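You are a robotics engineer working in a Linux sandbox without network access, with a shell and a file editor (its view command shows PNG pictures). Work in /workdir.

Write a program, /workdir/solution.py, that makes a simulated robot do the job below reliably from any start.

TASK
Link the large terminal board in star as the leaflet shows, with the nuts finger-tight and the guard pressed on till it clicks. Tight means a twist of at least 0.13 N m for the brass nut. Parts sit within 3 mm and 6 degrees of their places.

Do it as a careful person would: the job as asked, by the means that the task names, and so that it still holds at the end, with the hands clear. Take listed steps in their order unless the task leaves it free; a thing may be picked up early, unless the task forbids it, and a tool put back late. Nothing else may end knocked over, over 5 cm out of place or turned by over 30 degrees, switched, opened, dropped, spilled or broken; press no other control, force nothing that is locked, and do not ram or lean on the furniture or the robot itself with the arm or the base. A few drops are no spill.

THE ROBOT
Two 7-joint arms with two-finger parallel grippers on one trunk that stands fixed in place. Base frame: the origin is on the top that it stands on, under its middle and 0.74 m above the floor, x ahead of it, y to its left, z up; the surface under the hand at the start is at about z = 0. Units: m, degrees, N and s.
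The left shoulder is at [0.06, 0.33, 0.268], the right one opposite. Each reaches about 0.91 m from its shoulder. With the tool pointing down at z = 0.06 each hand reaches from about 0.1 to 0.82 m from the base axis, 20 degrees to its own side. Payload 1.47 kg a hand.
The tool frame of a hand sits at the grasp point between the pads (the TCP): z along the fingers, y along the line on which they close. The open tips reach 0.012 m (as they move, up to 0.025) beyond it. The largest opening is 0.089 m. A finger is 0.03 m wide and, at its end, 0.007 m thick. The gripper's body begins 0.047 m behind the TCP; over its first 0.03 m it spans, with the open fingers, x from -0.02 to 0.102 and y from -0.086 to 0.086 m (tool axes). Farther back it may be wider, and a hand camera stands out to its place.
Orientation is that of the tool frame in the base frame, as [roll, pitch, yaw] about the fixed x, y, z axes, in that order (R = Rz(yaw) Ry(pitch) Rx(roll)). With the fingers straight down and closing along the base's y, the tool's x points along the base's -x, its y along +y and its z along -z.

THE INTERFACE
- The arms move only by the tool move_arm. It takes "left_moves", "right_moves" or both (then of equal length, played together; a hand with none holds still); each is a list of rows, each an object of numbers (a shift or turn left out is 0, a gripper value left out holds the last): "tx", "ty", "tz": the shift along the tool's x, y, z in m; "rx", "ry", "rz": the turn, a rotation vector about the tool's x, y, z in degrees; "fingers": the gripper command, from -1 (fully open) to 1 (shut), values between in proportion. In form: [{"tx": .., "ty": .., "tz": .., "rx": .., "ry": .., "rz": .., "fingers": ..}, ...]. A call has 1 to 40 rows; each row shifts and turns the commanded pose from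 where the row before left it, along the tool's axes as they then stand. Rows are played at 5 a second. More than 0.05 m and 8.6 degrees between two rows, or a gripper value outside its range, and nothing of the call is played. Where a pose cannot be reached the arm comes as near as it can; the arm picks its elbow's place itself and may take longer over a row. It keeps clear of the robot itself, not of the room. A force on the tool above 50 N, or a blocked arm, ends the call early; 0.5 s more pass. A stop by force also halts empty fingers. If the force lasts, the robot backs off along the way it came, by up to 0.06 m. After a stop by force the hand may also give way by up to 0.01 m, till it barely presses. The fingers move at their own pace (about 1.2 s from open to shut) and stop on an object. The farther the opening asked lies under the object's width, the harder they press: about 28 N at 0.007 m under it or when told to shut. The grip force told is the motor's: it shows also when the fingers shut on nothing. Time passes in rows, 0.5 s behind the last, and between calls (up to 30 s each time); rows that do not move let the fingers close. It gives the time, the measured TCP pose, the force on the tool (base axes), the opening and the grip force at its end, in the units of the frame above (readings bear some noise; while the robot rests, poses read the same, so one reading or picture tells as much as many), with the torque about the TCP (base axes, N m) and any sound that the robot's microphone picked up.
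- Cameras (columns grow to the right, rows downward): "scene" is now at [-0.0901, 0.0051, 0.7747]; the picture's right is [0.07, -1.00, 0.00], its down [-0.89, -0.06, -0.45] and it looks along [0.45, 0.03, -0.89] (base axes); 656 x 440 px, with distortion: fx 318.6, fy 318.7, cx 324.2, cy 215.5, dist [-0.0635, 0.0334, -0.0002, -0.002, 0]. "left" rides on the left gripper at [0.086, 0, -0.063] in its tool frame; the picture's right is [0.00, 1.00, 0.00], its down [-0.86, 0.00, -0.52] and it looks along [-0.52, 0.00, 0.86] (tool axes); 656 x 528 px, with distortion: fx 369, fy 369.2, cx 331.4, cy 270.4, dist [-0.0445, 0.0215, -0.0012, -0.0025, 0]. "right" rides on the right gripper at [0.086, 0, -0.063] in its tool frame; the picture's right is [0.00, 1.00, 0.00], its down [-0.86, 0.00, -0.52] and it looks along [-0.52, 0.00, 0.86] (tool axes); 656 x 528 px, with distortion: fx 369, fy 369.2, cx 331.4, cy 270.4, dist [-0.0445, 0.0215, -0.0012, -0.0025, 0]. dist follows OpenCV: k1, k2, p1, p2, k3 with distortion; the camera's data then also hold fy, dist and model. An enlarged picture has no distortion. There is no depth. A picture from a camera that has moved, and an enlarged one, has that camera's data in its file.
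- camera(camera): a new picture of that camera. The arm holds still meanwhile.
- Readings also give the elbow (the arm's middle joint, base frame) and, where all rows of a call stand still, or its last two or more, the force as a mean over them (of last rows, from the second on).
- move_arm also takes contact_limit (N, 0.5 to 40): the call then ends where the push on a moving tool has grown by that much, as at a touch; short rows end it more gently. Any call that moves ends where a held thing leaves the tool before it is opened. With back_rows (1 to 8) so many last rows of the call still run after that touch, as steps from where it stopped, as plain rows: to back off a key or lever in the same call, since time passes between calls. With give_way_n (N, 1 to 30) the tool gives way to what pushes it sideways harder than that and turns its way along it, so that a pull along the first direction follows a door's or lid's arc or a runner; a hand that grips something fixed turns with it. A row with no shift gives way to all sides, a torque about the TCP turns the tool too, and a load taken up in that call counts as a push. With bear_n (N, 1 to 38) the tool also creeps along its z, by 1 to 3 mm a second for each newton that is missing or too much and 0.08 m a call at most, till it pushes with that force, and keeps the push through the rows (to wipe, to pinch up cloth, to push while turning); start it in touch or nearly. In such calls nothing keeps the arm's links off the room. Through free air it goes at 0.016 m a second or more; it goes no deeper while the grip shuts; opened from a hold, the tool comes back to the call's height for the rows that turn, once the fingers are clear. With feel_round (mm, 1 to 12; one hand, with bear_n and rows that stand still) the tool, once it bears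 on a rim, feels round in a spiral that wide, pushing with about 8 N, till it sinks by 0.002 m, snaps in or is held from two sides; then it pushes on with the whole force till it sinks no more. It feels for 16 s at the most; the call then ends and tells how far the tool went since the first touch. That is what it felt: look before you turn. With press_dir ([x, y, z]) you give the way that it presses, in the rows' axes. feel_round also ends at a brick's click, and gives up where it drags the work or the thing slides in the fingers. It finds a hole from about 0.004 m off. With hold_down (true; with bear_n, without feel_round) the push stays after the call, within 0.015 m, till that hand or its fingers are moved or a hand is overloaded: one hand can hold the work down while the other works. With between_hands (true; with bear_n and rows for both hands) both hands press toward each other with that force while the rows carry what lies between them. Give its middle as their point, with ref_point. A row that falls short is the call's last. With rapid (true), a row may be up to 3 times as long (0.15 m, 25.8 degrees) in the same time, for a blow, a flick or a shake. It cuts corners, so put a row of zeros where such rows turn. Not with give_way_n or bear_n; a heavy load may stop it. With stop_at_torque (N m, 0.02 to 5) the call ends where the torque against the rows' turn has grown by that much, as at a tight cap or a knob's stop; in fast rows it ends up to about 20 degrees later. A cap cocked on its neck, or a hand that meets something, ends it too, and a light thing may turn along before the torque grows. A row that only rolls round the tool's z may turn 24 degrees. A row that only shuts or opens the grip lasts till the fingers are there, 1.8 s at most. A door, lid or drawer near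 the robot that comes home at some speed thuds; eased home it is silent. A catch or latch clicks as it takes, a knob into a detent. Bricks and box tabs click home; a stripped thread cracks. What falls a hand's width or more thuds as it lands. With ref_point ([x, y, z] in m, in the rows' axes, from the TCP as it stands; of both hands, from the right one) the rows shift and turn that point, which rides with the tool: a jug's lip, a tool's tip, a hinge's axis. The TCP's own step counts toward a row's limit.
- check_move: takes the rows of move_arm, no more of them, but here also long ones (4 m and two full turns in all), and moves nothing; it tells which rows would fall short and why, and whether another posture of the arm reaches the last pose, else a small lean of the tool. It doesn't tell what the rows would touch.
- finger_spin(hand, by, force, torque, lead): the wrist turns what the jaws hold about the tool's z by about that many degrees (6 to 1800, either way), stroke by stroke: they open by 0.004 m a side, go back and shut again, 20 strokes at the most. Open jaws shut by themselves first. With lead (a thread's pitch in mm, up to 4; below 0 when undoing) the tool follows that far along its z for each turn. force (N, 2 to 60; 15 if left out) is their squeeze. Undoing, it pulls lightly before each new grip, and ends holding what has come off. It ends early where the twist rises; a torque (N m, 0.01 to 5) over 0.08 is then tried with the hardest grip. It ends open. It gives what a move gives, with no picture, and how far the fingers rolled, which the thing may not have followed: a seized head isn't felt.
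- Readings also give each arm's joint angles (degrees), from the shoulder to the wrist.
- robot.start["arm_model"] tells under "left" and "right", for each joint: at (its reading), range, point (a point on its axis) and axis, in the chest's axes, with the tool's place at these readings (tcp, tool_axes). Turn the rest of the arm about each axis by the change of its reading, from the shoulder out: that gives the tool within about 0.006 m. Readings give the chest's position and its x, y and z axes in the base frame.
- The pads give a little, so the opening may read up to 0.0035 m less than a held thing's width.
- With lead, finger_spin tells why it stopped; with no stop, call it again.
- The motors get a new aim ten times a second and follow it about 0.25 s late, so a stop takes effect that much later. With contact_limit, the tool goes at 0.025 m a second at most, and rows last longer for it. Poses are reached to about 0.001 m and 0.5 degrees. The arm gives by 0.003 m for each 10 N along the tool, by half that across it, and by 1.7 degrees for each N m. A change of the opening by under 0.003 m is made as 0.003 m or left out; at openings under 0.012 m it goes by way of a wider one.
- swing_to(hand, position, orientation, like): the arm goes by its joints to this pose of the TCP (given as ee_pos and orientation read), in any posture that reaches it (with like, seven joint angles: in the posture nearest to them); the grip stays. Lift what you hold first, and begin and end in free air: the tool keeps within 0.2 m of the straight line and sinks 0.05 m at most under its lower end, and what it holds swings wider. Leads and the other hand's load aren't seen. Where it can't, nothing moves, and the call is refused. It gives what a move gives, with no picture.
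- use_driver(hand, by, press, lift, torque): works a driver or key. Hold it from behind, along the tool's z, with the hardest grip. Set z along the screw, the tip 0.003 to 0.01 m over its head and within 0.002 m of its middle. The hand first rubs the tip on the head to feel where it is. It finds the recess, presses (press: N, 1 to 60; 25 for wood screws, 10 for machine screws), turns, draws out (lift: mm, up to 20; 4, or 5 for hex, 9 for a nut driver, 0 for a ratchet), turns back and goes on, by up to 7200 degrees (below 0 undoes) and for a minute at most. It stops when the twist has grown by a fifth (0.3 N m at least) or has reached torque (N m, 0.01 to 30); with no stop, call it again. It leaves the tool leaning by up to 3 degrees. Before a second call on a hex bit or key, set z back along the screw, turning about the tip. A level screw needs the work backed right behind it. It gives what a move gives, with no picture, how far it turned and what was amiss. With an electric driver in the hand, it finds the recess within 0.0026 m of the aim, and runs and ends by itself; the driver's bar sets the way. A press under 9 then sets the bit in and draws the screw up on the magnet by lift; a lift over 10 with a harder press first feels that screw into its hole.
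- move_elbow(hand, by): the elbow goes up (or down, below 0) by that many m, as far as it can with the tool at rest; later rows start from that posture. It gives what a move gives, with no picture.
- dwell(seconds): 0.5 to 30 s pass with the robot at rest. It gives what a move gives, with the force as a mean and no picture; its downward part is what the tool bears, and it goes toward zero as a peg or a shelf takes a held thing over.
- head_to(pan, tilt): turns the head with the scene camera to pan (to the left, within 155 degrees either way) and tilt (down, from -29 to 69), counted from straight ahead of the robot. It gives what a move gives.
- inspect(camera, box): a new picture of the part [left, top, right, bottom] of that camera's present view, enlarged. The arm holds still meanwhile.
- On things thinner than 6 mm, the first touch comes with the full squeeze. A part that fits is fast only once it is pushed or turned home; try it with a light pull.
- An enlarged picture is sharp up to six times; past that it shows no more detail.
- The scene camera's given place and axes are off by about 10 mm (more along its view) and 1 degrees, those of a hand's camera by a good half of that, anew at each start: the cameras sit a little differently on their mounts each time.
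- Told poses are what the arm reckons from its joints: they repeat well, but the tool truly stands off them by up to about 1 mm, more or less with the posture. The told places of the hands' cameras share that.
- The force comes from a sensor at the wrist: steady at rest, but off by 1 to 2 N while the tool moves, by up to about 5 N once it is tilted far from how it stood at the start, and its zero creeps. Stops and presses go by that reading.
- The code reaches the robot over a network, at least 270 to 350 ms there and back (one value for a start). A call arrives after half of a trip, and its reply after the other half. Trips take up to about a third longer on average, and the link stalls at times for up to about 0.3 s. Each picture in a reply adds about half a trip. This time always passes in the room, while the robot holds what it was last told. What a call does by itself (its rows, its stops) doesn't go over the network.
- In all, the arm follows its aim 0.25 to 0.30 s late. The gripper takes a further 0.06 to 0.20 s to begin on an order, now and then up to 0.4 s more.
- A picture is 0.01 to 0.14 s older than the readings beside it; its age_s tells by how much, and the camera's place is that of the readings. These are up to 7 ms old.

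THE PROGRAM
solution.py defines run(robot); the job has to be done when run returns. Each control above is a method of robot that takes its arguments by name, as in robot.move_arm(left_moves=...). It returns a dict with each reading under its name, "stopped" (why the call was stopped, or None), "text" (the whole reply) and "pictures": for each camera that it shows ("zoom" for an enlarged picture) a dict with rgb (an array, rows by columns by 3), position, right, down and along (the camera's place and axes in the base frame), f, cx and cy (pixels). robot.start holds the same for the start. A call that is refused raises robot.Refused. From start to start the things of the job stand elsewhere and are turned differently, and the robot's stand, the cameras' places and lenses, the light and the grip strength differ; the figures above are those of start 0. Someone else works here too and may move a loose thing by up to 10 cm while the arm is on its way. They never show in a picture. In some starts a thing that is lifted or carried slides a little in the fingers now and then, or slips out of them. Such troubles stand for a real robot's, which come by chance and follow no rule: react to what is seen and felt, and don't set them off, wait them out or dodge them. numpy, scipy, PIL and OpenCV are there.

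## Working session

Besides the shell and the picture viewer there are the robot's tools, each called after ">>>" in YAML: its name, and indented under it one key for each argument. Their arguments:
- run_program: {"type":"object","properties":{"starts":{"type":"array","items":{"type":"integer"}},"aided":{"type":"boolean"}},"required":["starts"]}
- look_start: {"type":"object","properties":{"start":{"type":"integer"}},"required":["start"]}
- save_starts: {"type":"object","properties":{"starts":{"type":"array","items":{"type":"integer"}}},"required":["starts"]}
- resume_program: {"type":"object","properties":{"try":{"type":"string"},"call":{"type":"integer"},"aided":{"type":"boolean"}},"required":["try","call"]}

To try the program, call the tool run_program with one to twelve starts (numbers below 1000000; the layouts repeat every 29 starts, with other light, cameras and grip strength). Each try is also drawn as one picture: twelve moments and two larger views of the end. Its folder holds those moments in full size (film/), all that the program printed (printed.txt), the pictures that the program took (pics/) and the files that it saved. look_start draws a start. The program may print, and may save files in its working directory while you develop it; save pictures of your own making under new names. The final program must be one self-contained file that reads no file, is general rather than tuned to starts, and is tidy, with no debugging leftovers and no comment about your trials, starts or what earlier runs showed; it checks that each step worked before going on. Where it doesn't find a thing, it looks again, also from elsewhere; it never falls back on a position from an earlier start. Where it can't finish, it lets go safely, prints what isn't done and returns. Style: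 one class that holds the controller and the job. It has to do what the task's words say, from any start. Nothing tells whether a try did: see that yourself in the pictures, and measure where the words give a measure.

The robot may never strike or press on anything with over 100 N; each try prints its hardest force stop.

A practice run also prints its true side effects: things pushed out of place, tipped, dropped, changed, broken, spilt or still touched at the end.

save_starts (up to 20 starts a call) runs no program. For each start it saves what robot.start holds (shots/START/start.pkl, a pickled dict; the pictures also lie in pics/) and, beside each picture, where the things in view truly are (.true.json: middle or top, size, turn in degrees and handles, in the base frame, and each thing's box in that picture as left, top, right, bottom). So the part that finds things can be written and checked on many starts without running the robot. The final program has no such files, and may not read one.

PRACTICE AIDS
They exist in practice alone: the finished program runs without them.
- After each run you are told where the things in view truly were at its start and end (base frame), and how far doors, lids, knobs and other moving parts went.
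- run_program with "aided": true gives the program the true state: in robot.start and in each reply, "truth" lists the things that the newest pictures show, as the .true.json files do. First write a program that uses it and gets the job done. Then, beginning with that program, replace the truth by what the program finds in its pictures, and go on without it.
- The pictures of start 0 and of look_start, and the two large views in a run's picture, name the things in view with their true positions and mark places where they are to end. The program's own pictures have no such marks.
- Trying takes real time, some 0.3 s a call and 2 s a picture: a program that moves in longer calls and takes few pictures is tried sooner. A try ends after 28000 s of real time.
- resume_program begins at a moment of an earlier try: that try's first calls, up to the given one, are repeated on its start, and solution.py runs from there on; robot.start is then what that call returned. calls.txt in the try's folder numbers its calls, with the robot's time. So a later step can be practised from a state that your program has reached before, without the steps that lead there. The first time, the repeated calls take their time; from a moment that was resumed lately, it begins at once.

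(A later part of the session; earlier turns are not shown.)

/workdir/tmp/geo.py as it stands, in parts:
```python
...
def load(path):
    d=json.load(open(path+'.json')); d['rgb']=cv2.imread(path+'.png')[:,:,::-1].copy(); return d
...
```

View /workdir/tmp/a.png

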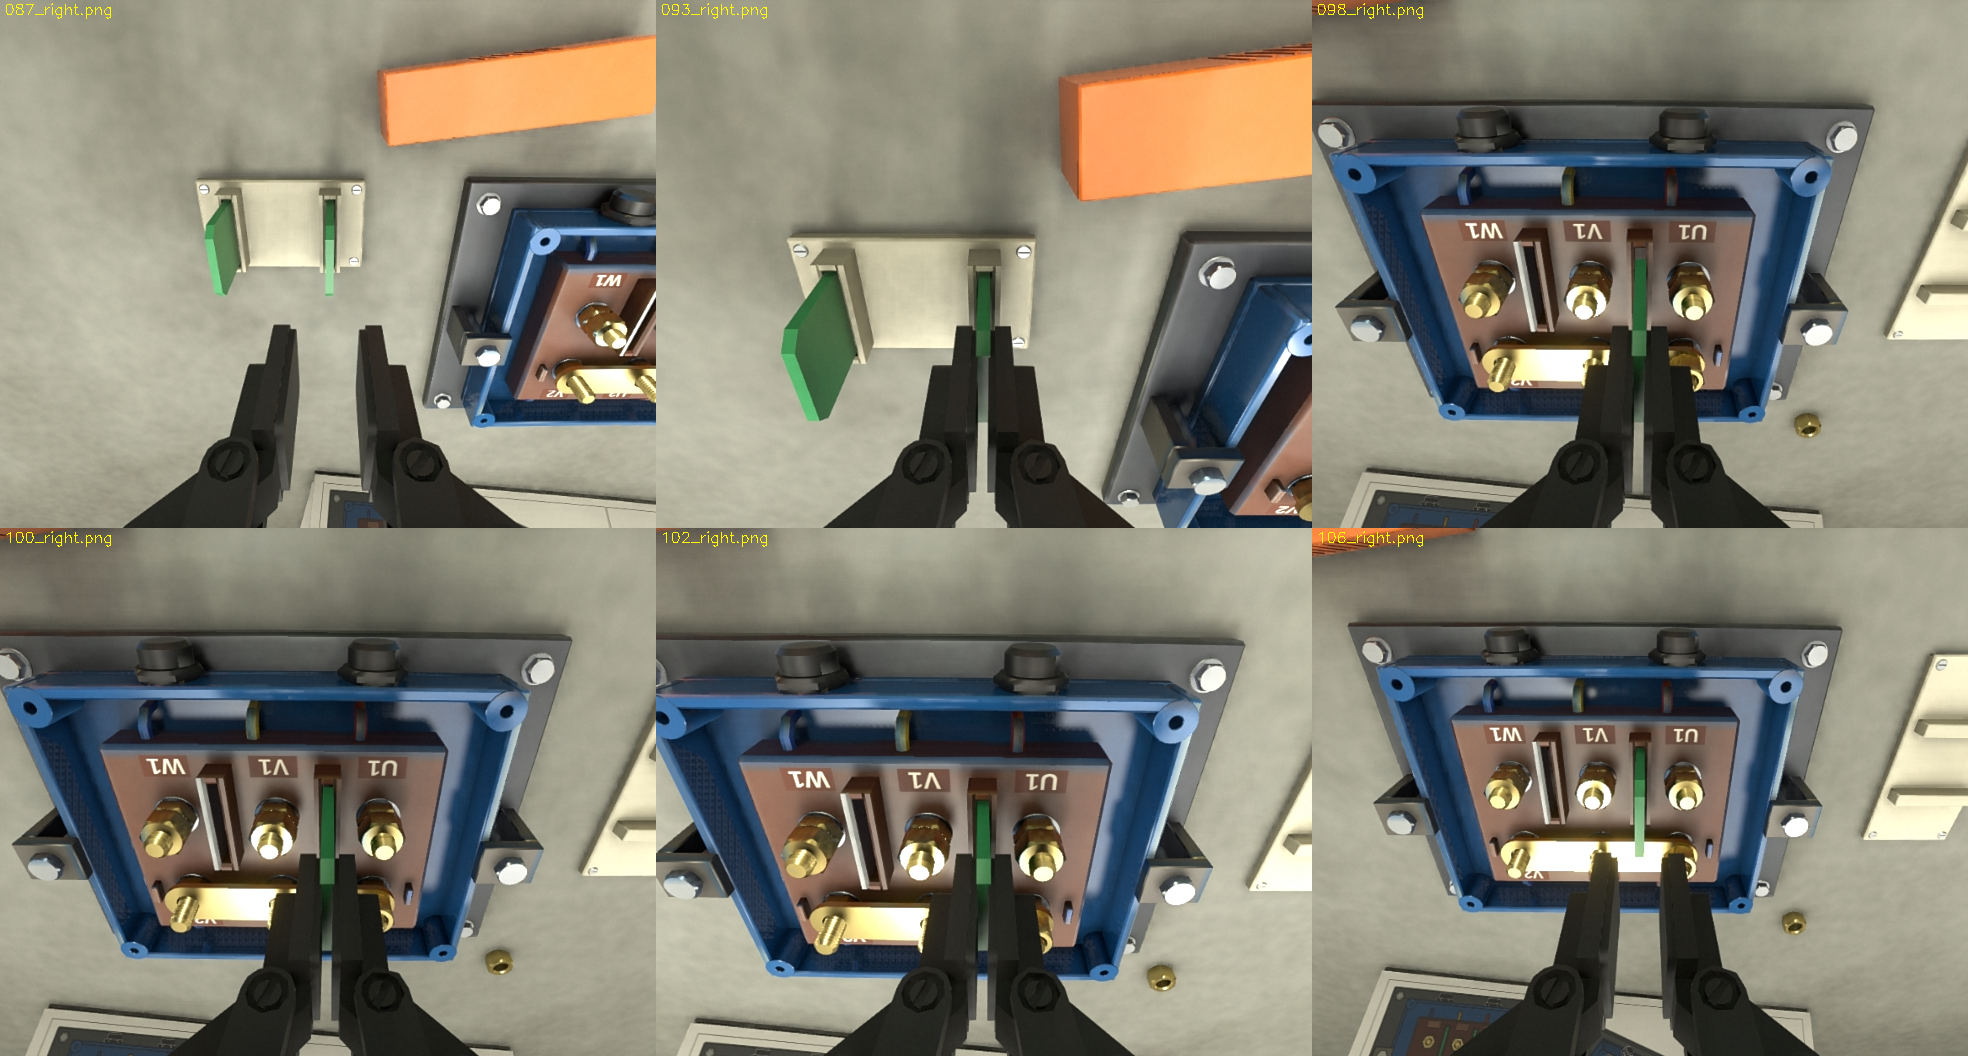

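View /workdir/tmp/b.png

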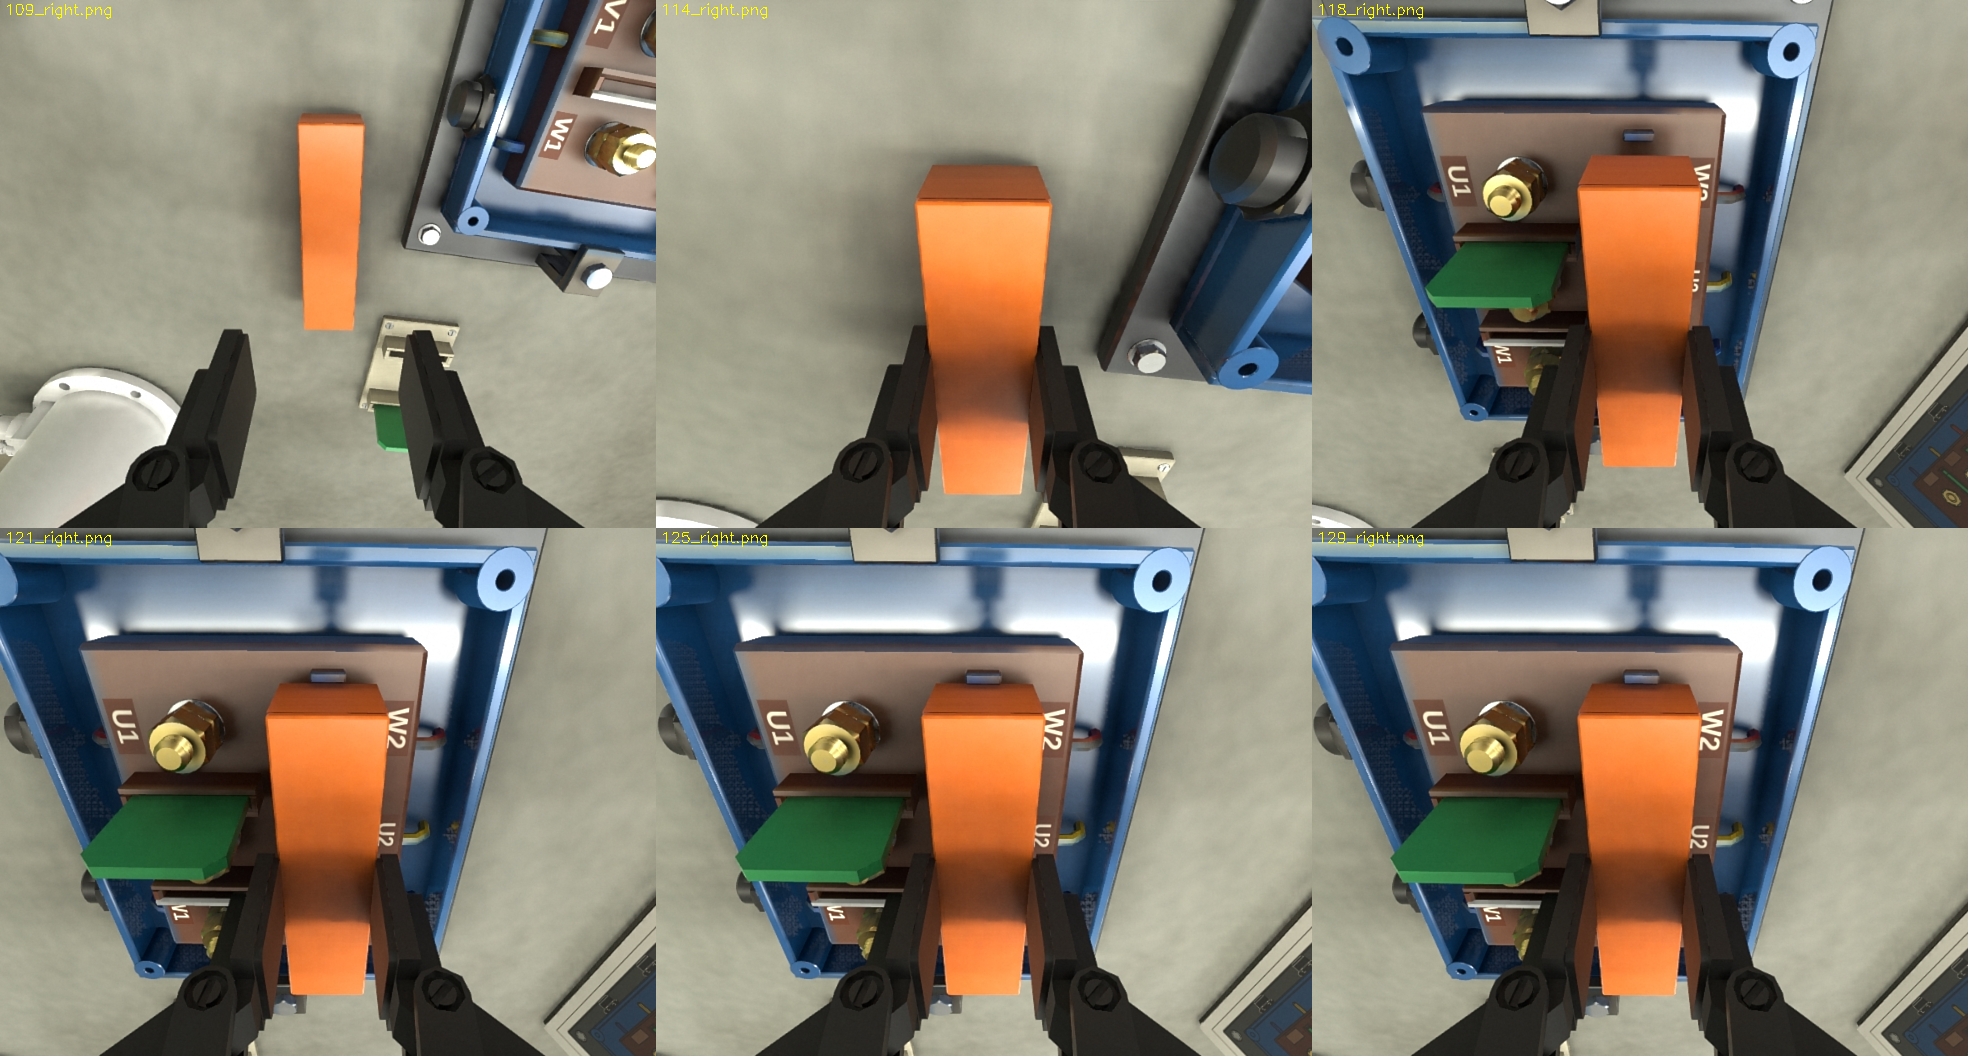

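```bash
cd /workdir; python3 - <<'E'
import cv2,numpy as np
L=[cv2.resize(cv2.imread(f'shots/{i}/pics/000_scene.png'),(328,220),interpolation=cv2.INTER_AREA) for i in range(30)]
cv2.imwrite('tmp/a.png',np.vstack([np.hstack(L[i:i+6]) for i in range(0,30,6)]))
E
cat shots/0/pics/000_scene.true.json | head -c 1800; echo; cat shots/0/pics/000_left.json; python3 -c "
import pickle
d=pickle.load(open('shots/0/start.pkl','rb'));print(d.keys());print(d['arm_model'])"
```

```text
{"time_s": 0.0, "things": [{"name": "star link", "centre": [0.34, 0.21, 0.018], "size": [0.112, 0.022, 0.003], "yaw": 0.0, "tilt": 0, "foot_top_z": [0.016, 0.019], "box": [260, 177, 273, 213]}, {"name": "phase barrier", "centre": [0.295, -0.202, 0.03], "size": [0.004, 0.04, 0.048], "yaw": -90.0, "tilt": 0, "foot_top_z": [0.006, 0.054], "box": [416, 206, 422, 226]}, {"name": "phase barrier", "centre": [0.295, -0.258, 0.03], "size": [0.004, 0.04, 0.048], "yaw": -90.0, "tilt": 0, "foot_top_z": [0.006, 0.054], "box": [437, 208, 445, 227]}, {"name": "brass nut", "centre": [0.169, 0.073, 0.005], "size": [0.02, 0.017, 0.01], "yaw": -92.0, "tilt": 0, "foot_top_z": [0.0, 0.01], "box": [306, 255, 314, 263]}, {"name": "brass nut", "centre": [0.417, 0.145, 0.005], "size": [0.02, 0.017, 0.01], "yaw": 162.0, "tilt": 0, "foot_top_z": [0.0, 0.01], "box": [290, 172, 297, 179]}, {"name": "brass nut", "centre": [0.293, 0.428, 0.005], "size": [0.02, 0.017, 0.01], "yaw": 112.0, "tilt": 0, "foot_top_z": [0.0, 0.01], "box": [183, 204, 192, 211]}, {"name": "finger guard", "centre": [0.42, -0.245, 0.016], "size": [0.121, 0.031, 0.031], "yaw": 51.0, "tilt": 0, "foot_top_z": [0.0, 0.031], "box": [409, 163, 453, 199]}, {"name": "leaflet", "centre": [0.633, -0.106, 0.133], "size": [0.42, 0.193, 0.265], "yaw": -97.0, "tilt": 0, "foot_top_z":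 [0.0, 0.265], "box": [309, 28, 460, 158]}]}
{"position": [0.2948, 0.0923, 0.4196], "right": [0.0005, 1.0, 0.0012], "down": [0.8553, -0.001, 0.5182], "along": [0.5182, 0.0008, -0.8553], "f": 369.0, "cx": 331.4, "cy": 270.4, "fy": 369.2, "dist": [-0.0445, 0.0215, -0.0012, -0.0025, 0], "model": "radial", "age_s": 0.049}dict_keys(['stopped', 'text', 'time', 'left_ee_pos', 'left_orientation', 'left_wrist_force', 'left_ft_torque', 'left_grip_width', 'left_gripper_force', 'left_joint angles', 'left_elbow', 'right_ee_pos', 'right_orientation', 'right_wrist_force', 'right_ft_torque', 'right_grip_width', 'right_gripper_force', 'right_joint angles', 'right_elbow', 'chest position', 'chest axes', 'head pan, tilt', 'pictures', 'arm_model'])
{'left': {'at': [48.16, -15.43, -9.83, 111.65, -2.64, 83.58, -140.99], 'range': [[-175.0, 175.0], [-116.0, 118.0], [-175.0, 175.0], [-3.0, 181.0], [-175.0, 175.0], [-95.0, 178.0], [-175.0, 175.0]], 'point': [[0.06, 0.33, 0.0], [0.06, 0.33, 0.0], [0.008, 0.3881, 0.2825], [0.0479, 0.3569, 0.2962], [0.3215, 0.1401, 0.3348], [0.3215, 0.1401, 0.3348], [0.3806, 0.0924, 0.2378]], 'axis': [[0.0, 0.0, -1.0], [0.7451, 0.667, 0.0], [0.1775, -0.1983, -0.9639], [0.6244, 0.7798, -0.0454], [-0.7725, 0.625, 0.112], [0.629, 0.7774, 0.0003], [-0.0001, -0.0003, 1.0]], 'slides': [False, False, False, False, False, False, False], 'tcp': [0.3806, 0.0924, 0.088], 'tool_axes': [[-1.0, -0.0005, -0.0001], [-0.0005, 1.0, 0.0003], [0.0001, 0.0003, -1.0]]}, 'right': {'at': [60.0, -26.8, -22.32, 122.44, -10.0, 82.67, -139.0], 'range': [[-175.0, 175.0], [-116.0, 118.0], [-175.0, 175.0], [-3.0, 181.0], [-175.0, 175.0], [-95.0, 178.0], [-175.0, 175.0]], 'point': [[0.06, -0.33, 0.0], [0.06, -0.33, 0.0], [-0.006, -0.4444, 0.2616], [0.0329, -0.4168, 0.2835], [0.3048, -0.197, 0.3158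], [0.3048, -0.197, 0.3158], [0.3622, -0.147, 0.2188]], 'axis': [[0.0, 0.0, 1.0], [-0.8661, 0.4999, 0.0], [-0.2254, -0.3905, 0.8926], [-0.6316, 0.7561, 0.1712], [0.7469, 0.6527, -0.1268], [-0.6581, 0.7529, -0.001], [0.0013, -0.0002, -1.0]], 'slides': [False, False, False, False, False, False, False], 'tcp': [0.3624, -0.147, 0.069], 'tool_axes': [[-1.0, -0.0028, -0.0013], [-0.0028, 1.0, -0.0003], [0.0013, -0.0002, -1.0]]}}
```

View /workdir/tmp/a.png

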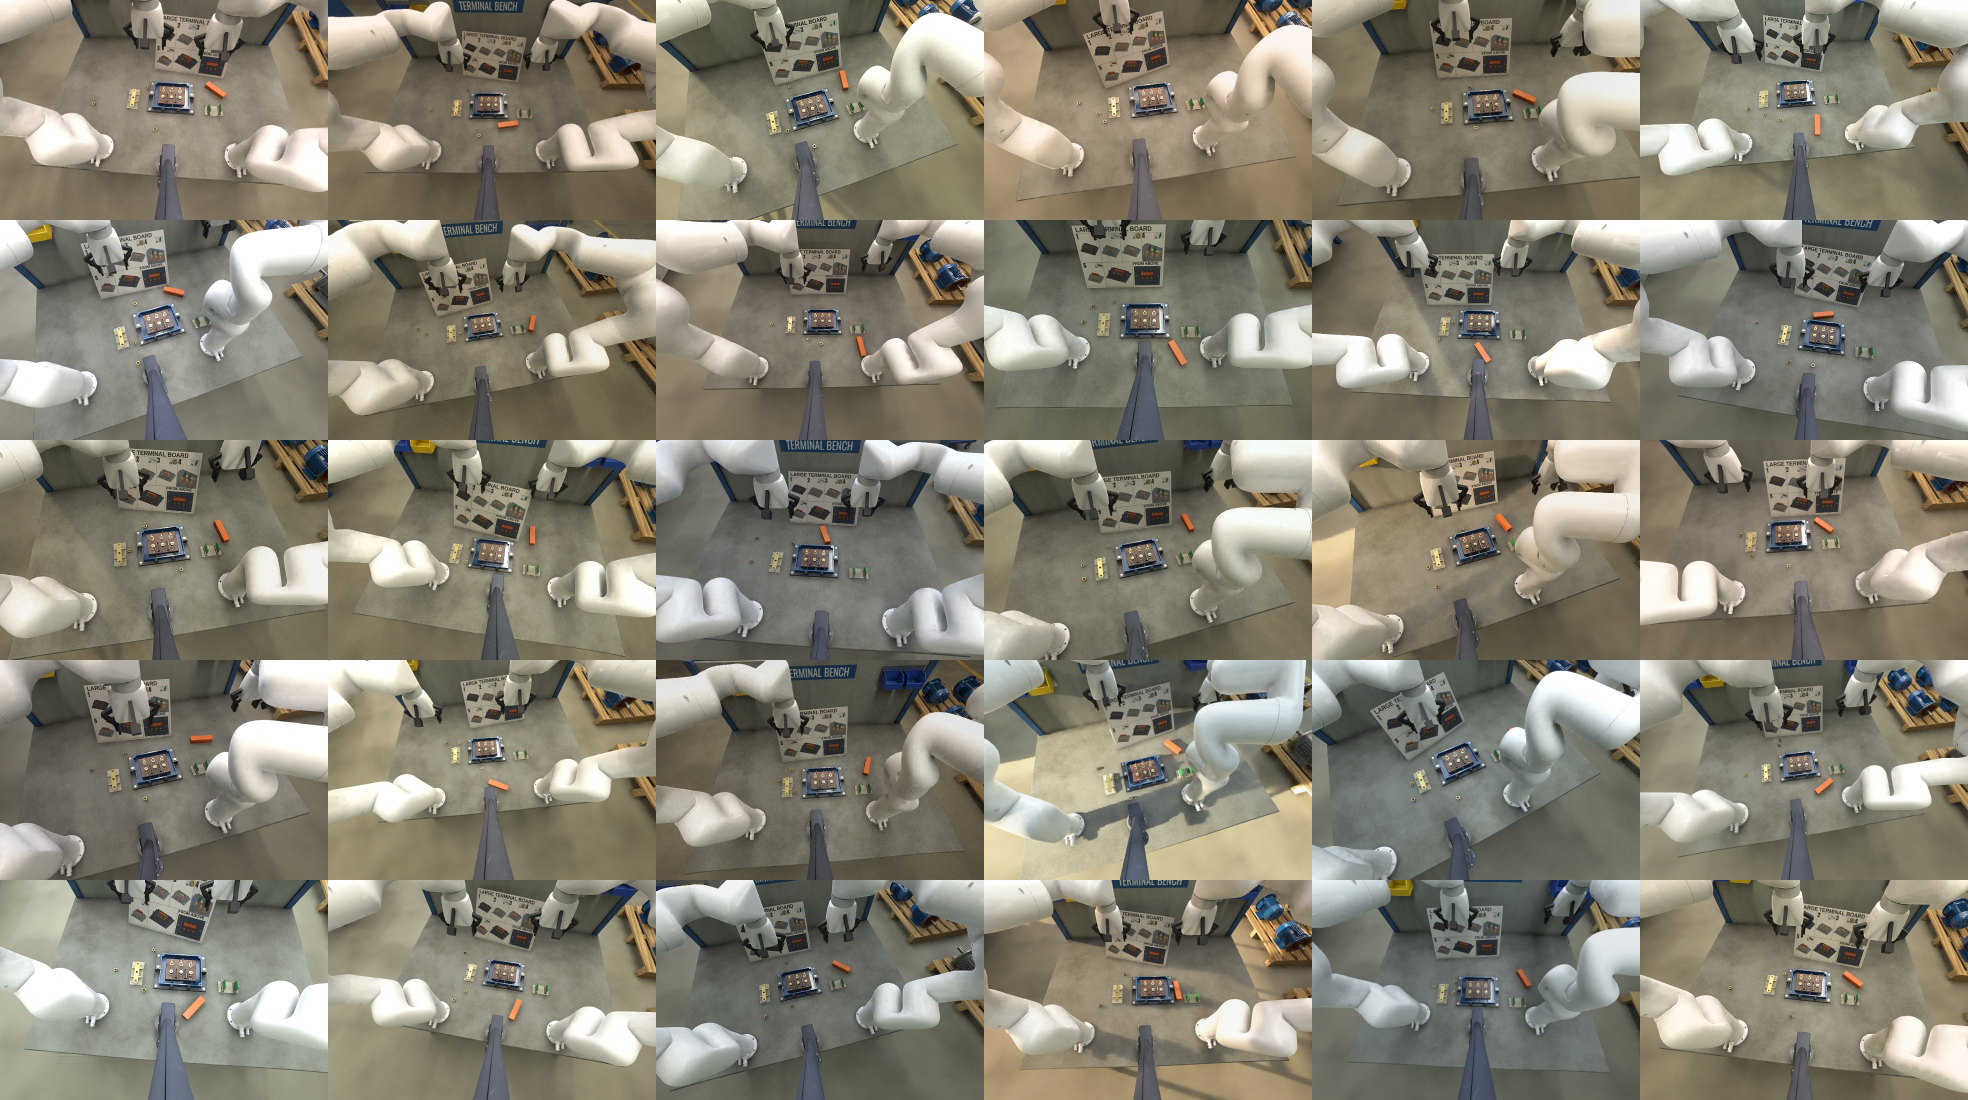

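```bash
mkdir -p /workdir/src && cd /workdir && cat > src/00_head.py <<'E'
"""Links the large terminal board in star: link, three nuts, two barriers, guard.

Lengths are in mm, angles in degrees, poses are 4 x 4 matrices in the base frame.
Hand frame: at the TCP, y along the jaws' travel, z up the fingers, the camera on the -x side.
Part frame: at the part's middle, x along it, y across the faces that are gripped, z up.
Board frame: on the bench under the block's middle, x toward the row W2 U2 V2, z up.
"""
import itertools
import re

import cv2
import numpy as np
from scipy.optimize import least_squares
from scipy.spatial.transform import Rotation

SIDES = {"left": 1, "right": -1}
TOOL_TO_HAND = np.diag([-1.0, 1.0, -1.0, 1.0])
FULL_GAP = 88.8
TIP_REACH = ([0, 10, 22, 31, 40, 55, 70, FULL_GAP], [24.3, 25.1, 25.2, 24.8, 24.3, 22.0, 18.6, 12.2])
TRAVEL_HEIGHT = 150
HIGH = 340
E
cat > src/10_geom.py <<'E'
    # ------------------------------------------------------------------ geometry

    @staticmethod
    def pose(x=0.0, y=0.0, z=0.0, yaw=0.0, pitch=0.0, roll=0.0):
        out = np.eye(4)
        out[:3, :3] = Rotation.from_euler("ZYX", [yaw, pitch, roll], degrees=True).as_matrix()
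        out[:3, 3] = x, y, z
        return out

    @staticmethod
    def coords(pose):
        """The inverse of pose(): x, y, z, yaw, pitch, roll."""
        return np.r_[pose[:3, 3], Rotation.from_matrix(pose[:3, :3]).as_euler("ZYX", degrees=True)]

    @staticmethod
    def apply(pose, points):
        return np.asarray(points, float) @ pose[:3, :3].T + pose[:3, 3]

    @staticmethod
    def wrap(angle, period=360):
        return (angle + period / 2) % period - period / 2

    def raised(self, pose, by):
        return self.pose(z=by) @ pose

    @staticmethod
    def box_points(bounds, spacing=np.inf):
        """Points on the surface of a box (x0, x1, y0, y1, z0, z1); by default its corners."""
        bounds = np.reshape(bounds, (3, 2))
        axes = [np.linspace(a, b, 2 + int(abs(b - a) / spacing)) for a, b in bounds]
        points = np.array(list(itertools.product(*axes)))
        return points[(points[:, :, None] == bounds).any(axis=(1, 2))]

    def box_distance(self, points, frame, bounds):
        """Signed distance of points from a box that is given in a frame."""
        local = self.apply(np.linalg.inv(frame), points)
        out = np.maximum(np.array(bounds[0::2]) - local, local - np.array(bounds[1::2]))
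        return np.linalg.norm(np.maximum(out, 0), axis=-1) + np.minimum(out.max(axis=-1), 0)

    @staticmethod
    def finger_boxes(gap):
        """Pad, backing and knuckle of both fingers in the hand frame."""
        tip = -np.interp(gap, *TIP_REACH)
        pieces = [(15, 0, 7, 0, 42), (9, 7, 13, 8, 44), (16, 0, 20, 41, 58), (9, 15, 35, 50, 70), (9, 15, 52, 62, 95)]
        return [(-half, half, *sorted((s * (gap / 2 + y0), s * min(gap / 2 + y1, 86))), tip + z0, tip + z1)
                for half, y0, y1, z0, z1 in pieces for s in (1, -1)]

    def hand_points(self, gap):
        """Points on the fingers, and points on the gripper's body, camera and wrist."""
        body = [(-104, 22, -52, 52, 47, 77), (-104, 40, -55, 55, 77, 125), (-50, 50, -55, 55, 125, 290)]
        return (np.vstack([self.box_points(b, 9) for b in self.finger_boxes(gap)]),
                np.vstack([self.box_points(b, 22) for b in body]))

E
cat > src/20_motion.py <<'E'
    # -------------------------------------------------------------------- motion

    def call(self, control, **arguments):
        """Runs a control of the robot and keeps its readings."""
        self.reading = getattr(self.robot, control)(**arguments)
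        self.heard += re.findall(r"heard: (.*)", self.reading["text"])
        return self.reading["stopped"]

    def hand(self, side):
        roll, pitch, yaw = self.reading[side + "_orientation"]
        return self.pose(*1000 * np.array(self.reading[side + "_ee_pos"]), yaw, pitch, roll) @ TOOL_TO_HAND

    def gap(self, side):
        return 1000 * self.reading[side + "_grip_width"]

    def force(self, side):
        return np.array(self.reading[side + "_wrist_force"])

    def polar(self, side, pose):
        """Distance and bearing of a pose from a shoulder."""
        x, y = pose[:2, 3] - self.shoulder[side]
        return np.hypot(x, y), np.degrees(np.arctan2(y, x))

    def twist(self, side, pose):
        """The wrist's roll at a hand pose, 0 with the camera facing away from the shoulder."""
        return self.wrap(self.coords(pose)[3] - self.polar(side, pose)[1] - 180)

    def path(self, side, stops, step=35.0, turn=8.0):
        """Hand poses from the present one through the stops, never turning past the wrist's end."""
        knots = []
        for stop in [self.hand(side), *stops]:
            twist = self.twist(side, stop)
            if not knots:
                joint = SIDES[side] * self.reading[side + "_joint angles"][6]
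                twist = joint + self.wrap(twist - joint)
            knot = self.coords(stop)
            knot[3] = twist + self.polar(side, stop)[1] + 180
            if knots and abs(self.wrap(knot[3] - knots[-1][3])) < 12:
                knot[3] = knots[-1][3] + self.wrap(knot[3] - knots[-1][3])
            knots.append(knot)
        poses = [self.pose(*knots[0])]
        for a, b in zip(knots, knots[1:]):
            count = int(np.ceil(max(np.linalg.norm((b - a)[:3]) / step, np.linalg.norm((b - a)[3:]) / turn, 1e-6)))
            poses += [self.pose(*(a + (b - a) * (i + 1) / count)) for i in range(count)]
        return poses

    @staticmethod
    def rows(poses):
        """The rows of move_arm that lead along hand poses."""
        out = []
        for a, b in zip(poses, poses[1:]):
            step = TOOL_TO_HAND @ np.linalg.inv(a) @ b @ TOOL_TO_HAND
            values = [*step[:3, 3] / 1000, *Rotation.from_matrix(step[:3, :3]).as_rotvec(degrees=True)]
            out.append(dict(zip(("tx", "ty", "tz", "rx", "ry", "rz"), map(float, values))))
        return out

    @staticmethod
    def jaws(gap):
        """A row that drives the jaws to an opening."""
        return {"fingers": float(np.clip(1 - 2 * gap / FULL_GAP, -1, 1))}

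    def play(self, side, rows, **options):
        """Plays rows; returns why they were stopped, or None."""
        for first in range(0, len(rows), 40):
            stopped = self.call("move_arm", **{side + "_moves": rows[first:first + 40]}, **options)
            if stopped:
                return stopped
        return None

    def move(self, side, *stops, gap=None, step=35.0, **options):
        rows = self.rows(self.path(side, stops, step))
        if gap is not None:
            rows[0].update(self.jaws(gap))
        return self.play(side, rows, **options)

    def set_gap(self, side, gap):
        self.play(side, [self.jaws(gap)])
        return self.gap(side)

    def reachable(self, side, stops):
        rows = self.rows(self.path(side, stops, step=400.0, turn=90.0))
        return "every row is in reach" in self.robot.check_move(**{side + "_moves": rows})["text"]

    def routes(self, side, start, goal, height):
        """Ways from one hand pose to another: straight over, round the shoulder, and both higher up."""
        (r0, bearing0), (r1, bearing1) = self.polar(side, start), self.polar(side, goal)
        twist0, twist1 = self.twist(side, start), self.twist(side, goal)
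        for level, round_about in itertools.product((height, HIGH), (False, True)):
            up, over = (self.raised(p, max(0, level - p[2, 3])) for p in (start, goal))
            between = []
            for share in (0.25, 0.5, 0.75) if round_about else ():
                knot = (1 - share) * self.coords(up) + share * self.coords(over)
                r, bearing = max(r0 + share * (r1 - r0), 260), bearing0 + share * (bearing1 - bearing0)
                knot[:2] = self.shoulder[side] + r * np.array([np.cos(np.radians(bearing)), np.sin(np.radians(bearing))])
                knot[3] = bearing + 180 + twist0 + share * (twist1 - twist0)
                between.append(self.pose(*knot))
            yield [up, *between, over, goal]

E
cat > src/exp_reach.py <<'E'
class X:
    def __init__(self, robot):
        self.robot=robot; self.reading=robot.start; self.heard=[]
        self.shoulder={s:1000*np.array(robot.start['arm_model'][s]['point'][0][:2]) for s in SIDES}
#INCLUDE 10_geom 20_motion
    def parkpose(self,s,r,az,z=320,tw=0):
        az=SIDES[s]*az
        return self.pose(*(self.shoulder[s]+r*np.array([np.cos(np.radians(az)),np.sin(np.radians(az))])),z,az+180+tw)
    def goto(self,s,g,h=300):
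        st=list(self.routes(s,self.hand(s),g,h))[1]
        r=self.move(s,*st); print('goto',s,self.coords(self.hand(s)).round(),r,self.reading[s+'_joint angles'],self.reading['time'])
    def test(self,s,name,x,y,z,yaws,leans):
        for yaw in yaws:
            for lean in leans:
                g=self.pose(x,y,z-25,yaw,lean)@self.pose(z=25)
                tw=self.twist(s,g)
                if abs(tw)>160: continue
                w=self.apply(g,[0,0,250]); rw=np.hypot(*(w[:2]-self.shoulder[s]))
                if rw<150 or rw>760: continue
                look=g@self.pose(z=80)
                st=list(self.routes(s,self.hand(s),look,150))[1]+[g]
                rows=self.rows(self.path(s,st,step=400.,turn=90.))
                t=self.robot.check_move(**{s+'_moves':rows})['text']
                print(name,s,'yaw',yaw,'lean',lean,'tw %.0f rw %.0f'%(tw,rw),'n',len(rows),t.replace('hand would fall short','').replace('of the arm reaches the last pose','ok')[:170])
def run(robot):
    x=X(robot)
    cases=[('right','bar9',145,-258,62,[0,180]),('right','bar2',195,-358,62,[0,180]),('left','link13',190,260,38,[0,180]),
           ('left','nut25',145,263,27,[34,94,154,214,274,334]),('right','guard8',176,-279,36,[5,185]),('left','nut2',62,-57,27,[21,81,141,201,261,321]),('right','guard9',39,-151,36,[28,208])]
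    for az in (75,125):
        for s in SIDES: x.goto(s,x.parkpose(s,400,az))
        robot.camera(camera='scene')
        for own,name,px,py,pz,yaws in cases:
            other='left' if own=='right' else 'right'
            print('== park',az,name)
            if az==75: x.test(own,name,px,py,pz,yaws[::2] if len(yaws)>2 else yaws,[0,15,-15,28,-28])
            x.test(other,name,px,py,pz,yaws,[0])
    for s in SIDES: x.goto(s,x.parkpose(s,400,75))
    s='left'
    for p in [(330,0,200,150),(330,0,200,60),(300,-30,120,200)]:
        x.goto(s,x.pose(*p),150)
    t=x.reading['time']
    x.call('swing_to',hand=s,position=[0.3,0.1,0.3],orientation=[180,0,0],like=x.reading[s+'_joint angles']); print(x.reading['text'],t)
    x.call('move_elbow',hand=s,by=0.2); print(x.reading['text'])
    z=robot.inspect(camera='left',box=[200,200,400,360])['pictures']['zoom']; n=robot.camera(camera='left')['pictures']['left']
    print({k:v for k,v in z.items() if k!='rgb'},z['rgb'].shape); print({k:v for k,v in n.items() if k!='rgb'})
E
cat > build.py <<'E'
import sys,re
def expand(name):
    out=[]
    for line in open(f'/workdir/src/{name}.py'):
        if line.startswith('#INCLUDE'): out+= [expand(n) for n in line.split()[1:]]
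        else: out.append(line)
    return ''.join(out)
if __name__=='__main__':
    open(sys.argv[1],'w').write(''.join(expand(n) for n in sys.argv[2:]))
E
python3 build.py solution.py 00_head exp_reach && python3 -c "import solution"
```

```text
(no output)
```

>>> run_program:
  starts: [9]
  aided: true

```text
start 9: the program ran to its end; ended at 79 s after 92 calls; force stops 0; side effects: none; picture: runs/010_start9/film.png
truly, at the start (base frame, m): star link middle [0.19, 0.21, 0.018], turned 0.0 degrees; phase barrier middle [0.145, -0.202, 0.03], turned -90.0 degrees; phase barrier middle [0.145, -0.258, 0.03], turned -90.0 degrees; brass nut middle [0.294, 0.277, 0.005], turned -85.0 degrees; brass nut middle [0.322, 0.164, 0.005], turned 100.0 degrees; brass nut middle [0.204, 0.318, 0.005], turned 70.0 degrees; finger guard middle [0.039, -0.151, 0.016], turned -152.0 degrees; leaflet middle [0.508, 0.113, 0.133], turned -89.0 degrees
truly, at the end (base frame, m): star link middle [0.19, 0.21, 0.018], turned 0.0 degrees; phase barrier middle [0.145, -0.202, 0.03], turned -90.0 degrees; phase barrier middle [0.145, -0.258, 0.03], turned -90.0 degrees; brass nut middle [0.294, 0.277, 0.005], turned -85.0 degrees; brass nut middle [0.322, 0.164, 0.005], turned 100.0 degrees; brass nut middle [0.204, 0.318, 0.005], turned 70.0 degrees; finger guard middle [0.039, -0.151, 0.016], turned -152.0 degrees; leaflet middle [0.508, 0.113, 0.133], turned -89.0 degrees
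117.1, -21.9, 81.8, 19.6] 59.3
goto left [327.  -0. 199. 150.  -0.  -0.] None [36.1, -6.5, 14.5, 128.8, 1.9, 57.9, 19.3] 66.2
goto left [330.   0. 200.  60.   0.   0.] None [40.1, -6.6, 10.3, 128.8, 1.6, 57.6, -70.6] 69.9
goto left [ 300.  -31.  121. -160.   -0.   -0.] None [36.5, 2.2, 19.9, 133.7, -0.9, 44.3, 77.1] 75.2
time: 76.9
left_ee_pos: [0.3004, 0.1001, 0.2999]
left_orientation: [179.7, -0.1, 0.1]
left_wrist_force: [-0.3, -0.1, 0.4]
left_ft_torque: [0.02, -0.04, -0.01]
left_grip_width: 0.0888
left_gripper_force: 0.1
left_joint angles: [47.5, -29.0, -3.1, 132.2, -1.4, 76.4, 45.2]
left_elbow: [-0.0029, 0.4029, 0.5499]
right_ee_pos: [0.1633, -0.7163, 0.3193]
right_orientation: [179.9, -0.3, -75.0]
right_wrist_force: [-0.2, -0.1, 0.3]
right_ft_torque: [0.02, -0.03, 0.0]
right_grip_width: 0.0888
right_gripper_force: 0.1
right_joint angles: [-11.1, -28.1, -51.0, 117.2, -21.9, 81.8, 19.6]
right_elbow: [-0.0548, -0.3491, 0.5421]
chest position: [0.0001, -0.0, 0.268]
chest axes: [[1.0, 0.0001, 0.0], [-0.0001, 1.0, 0.0], [0.0, 0.0, 1.0]]
head pan, tilt: [-0.2, 71.3] 75.2
time: 78.1
left_ee_pos: [0.3005, 0.0999, 0.2999]
left_orientation: [180.0, 0.1, 0.1]
left_wrist_force: [-0.2, -0.2, 0.3]
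left_ft_torque: [0.03, -0.03, -0.01]
left_grip_width: 0.0888
left_gripper_force: 0.1
left_joint angles: [47.5, -28.7, -3.1, 131.9, -1.4, 76.7, 45.3]
left_elbow: [-0.002, 0.4021, 0.5501]
left hand out of reach, approached as far as the arm can: row 1
right_ee_pos: [0.1631, -0.7166, 0.3193]
right_orientation: [179.9, -0.3, -75.0]
right_wrist_force: [-0.2, -0.2, 0.2]
right_ft_torque: [0.03, -0.03, 0.0]
right_grip_width: 0.0888
right_gripper_force: 0.0
right_joint angles: [-11.1, -28.1, -51.0, 117.2, -21.9, 81.8, 19.6]
right_elbow: [-0.0548, -0.3491, 0.5421]
chest position: [0.0001, -0.0, 0.268]
chest axes: [[1.0, 0.0, 0.0], [0.0, 1.0, 0.0], [0.0, 0.0, 1.0]]
head pan, tilt: [-0.2, 71.3]
{'position': array([0.3871, 0.1001, 0.3635]), 'right': array([ 6.0e-04, -1.0e+00,  1.6e-03]), 'down': array([-8.548e-01,  3.000e-04,  5.190e-01]), 'along': array([-0.519 , -0.0017, -0.8548]), 'f': 1203.6, 'cx': 430.7, 'cy': 231.6, 'age_s': 0.047} (527, 656, 3)
{'position': array([0.387 , 0.1001, 0.3635]), 'right': array([ 6.0e-04, -1.0e+00,  1.7e-03]), 'down': array([-8.548e-01,  4.000e-04,  5.190e-01]), 'along': array([-0.519 , -0.0017, -0.8548]), 'f': 369.0, 'cx': 331.4, 'cy': 270.4, 'fy': 369.2, 'dist': array([-0.0445,  0.0215, -0.0012, -0.0025,  0.    ]), 'model': 'radial', 'age_s': 0.034}
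```

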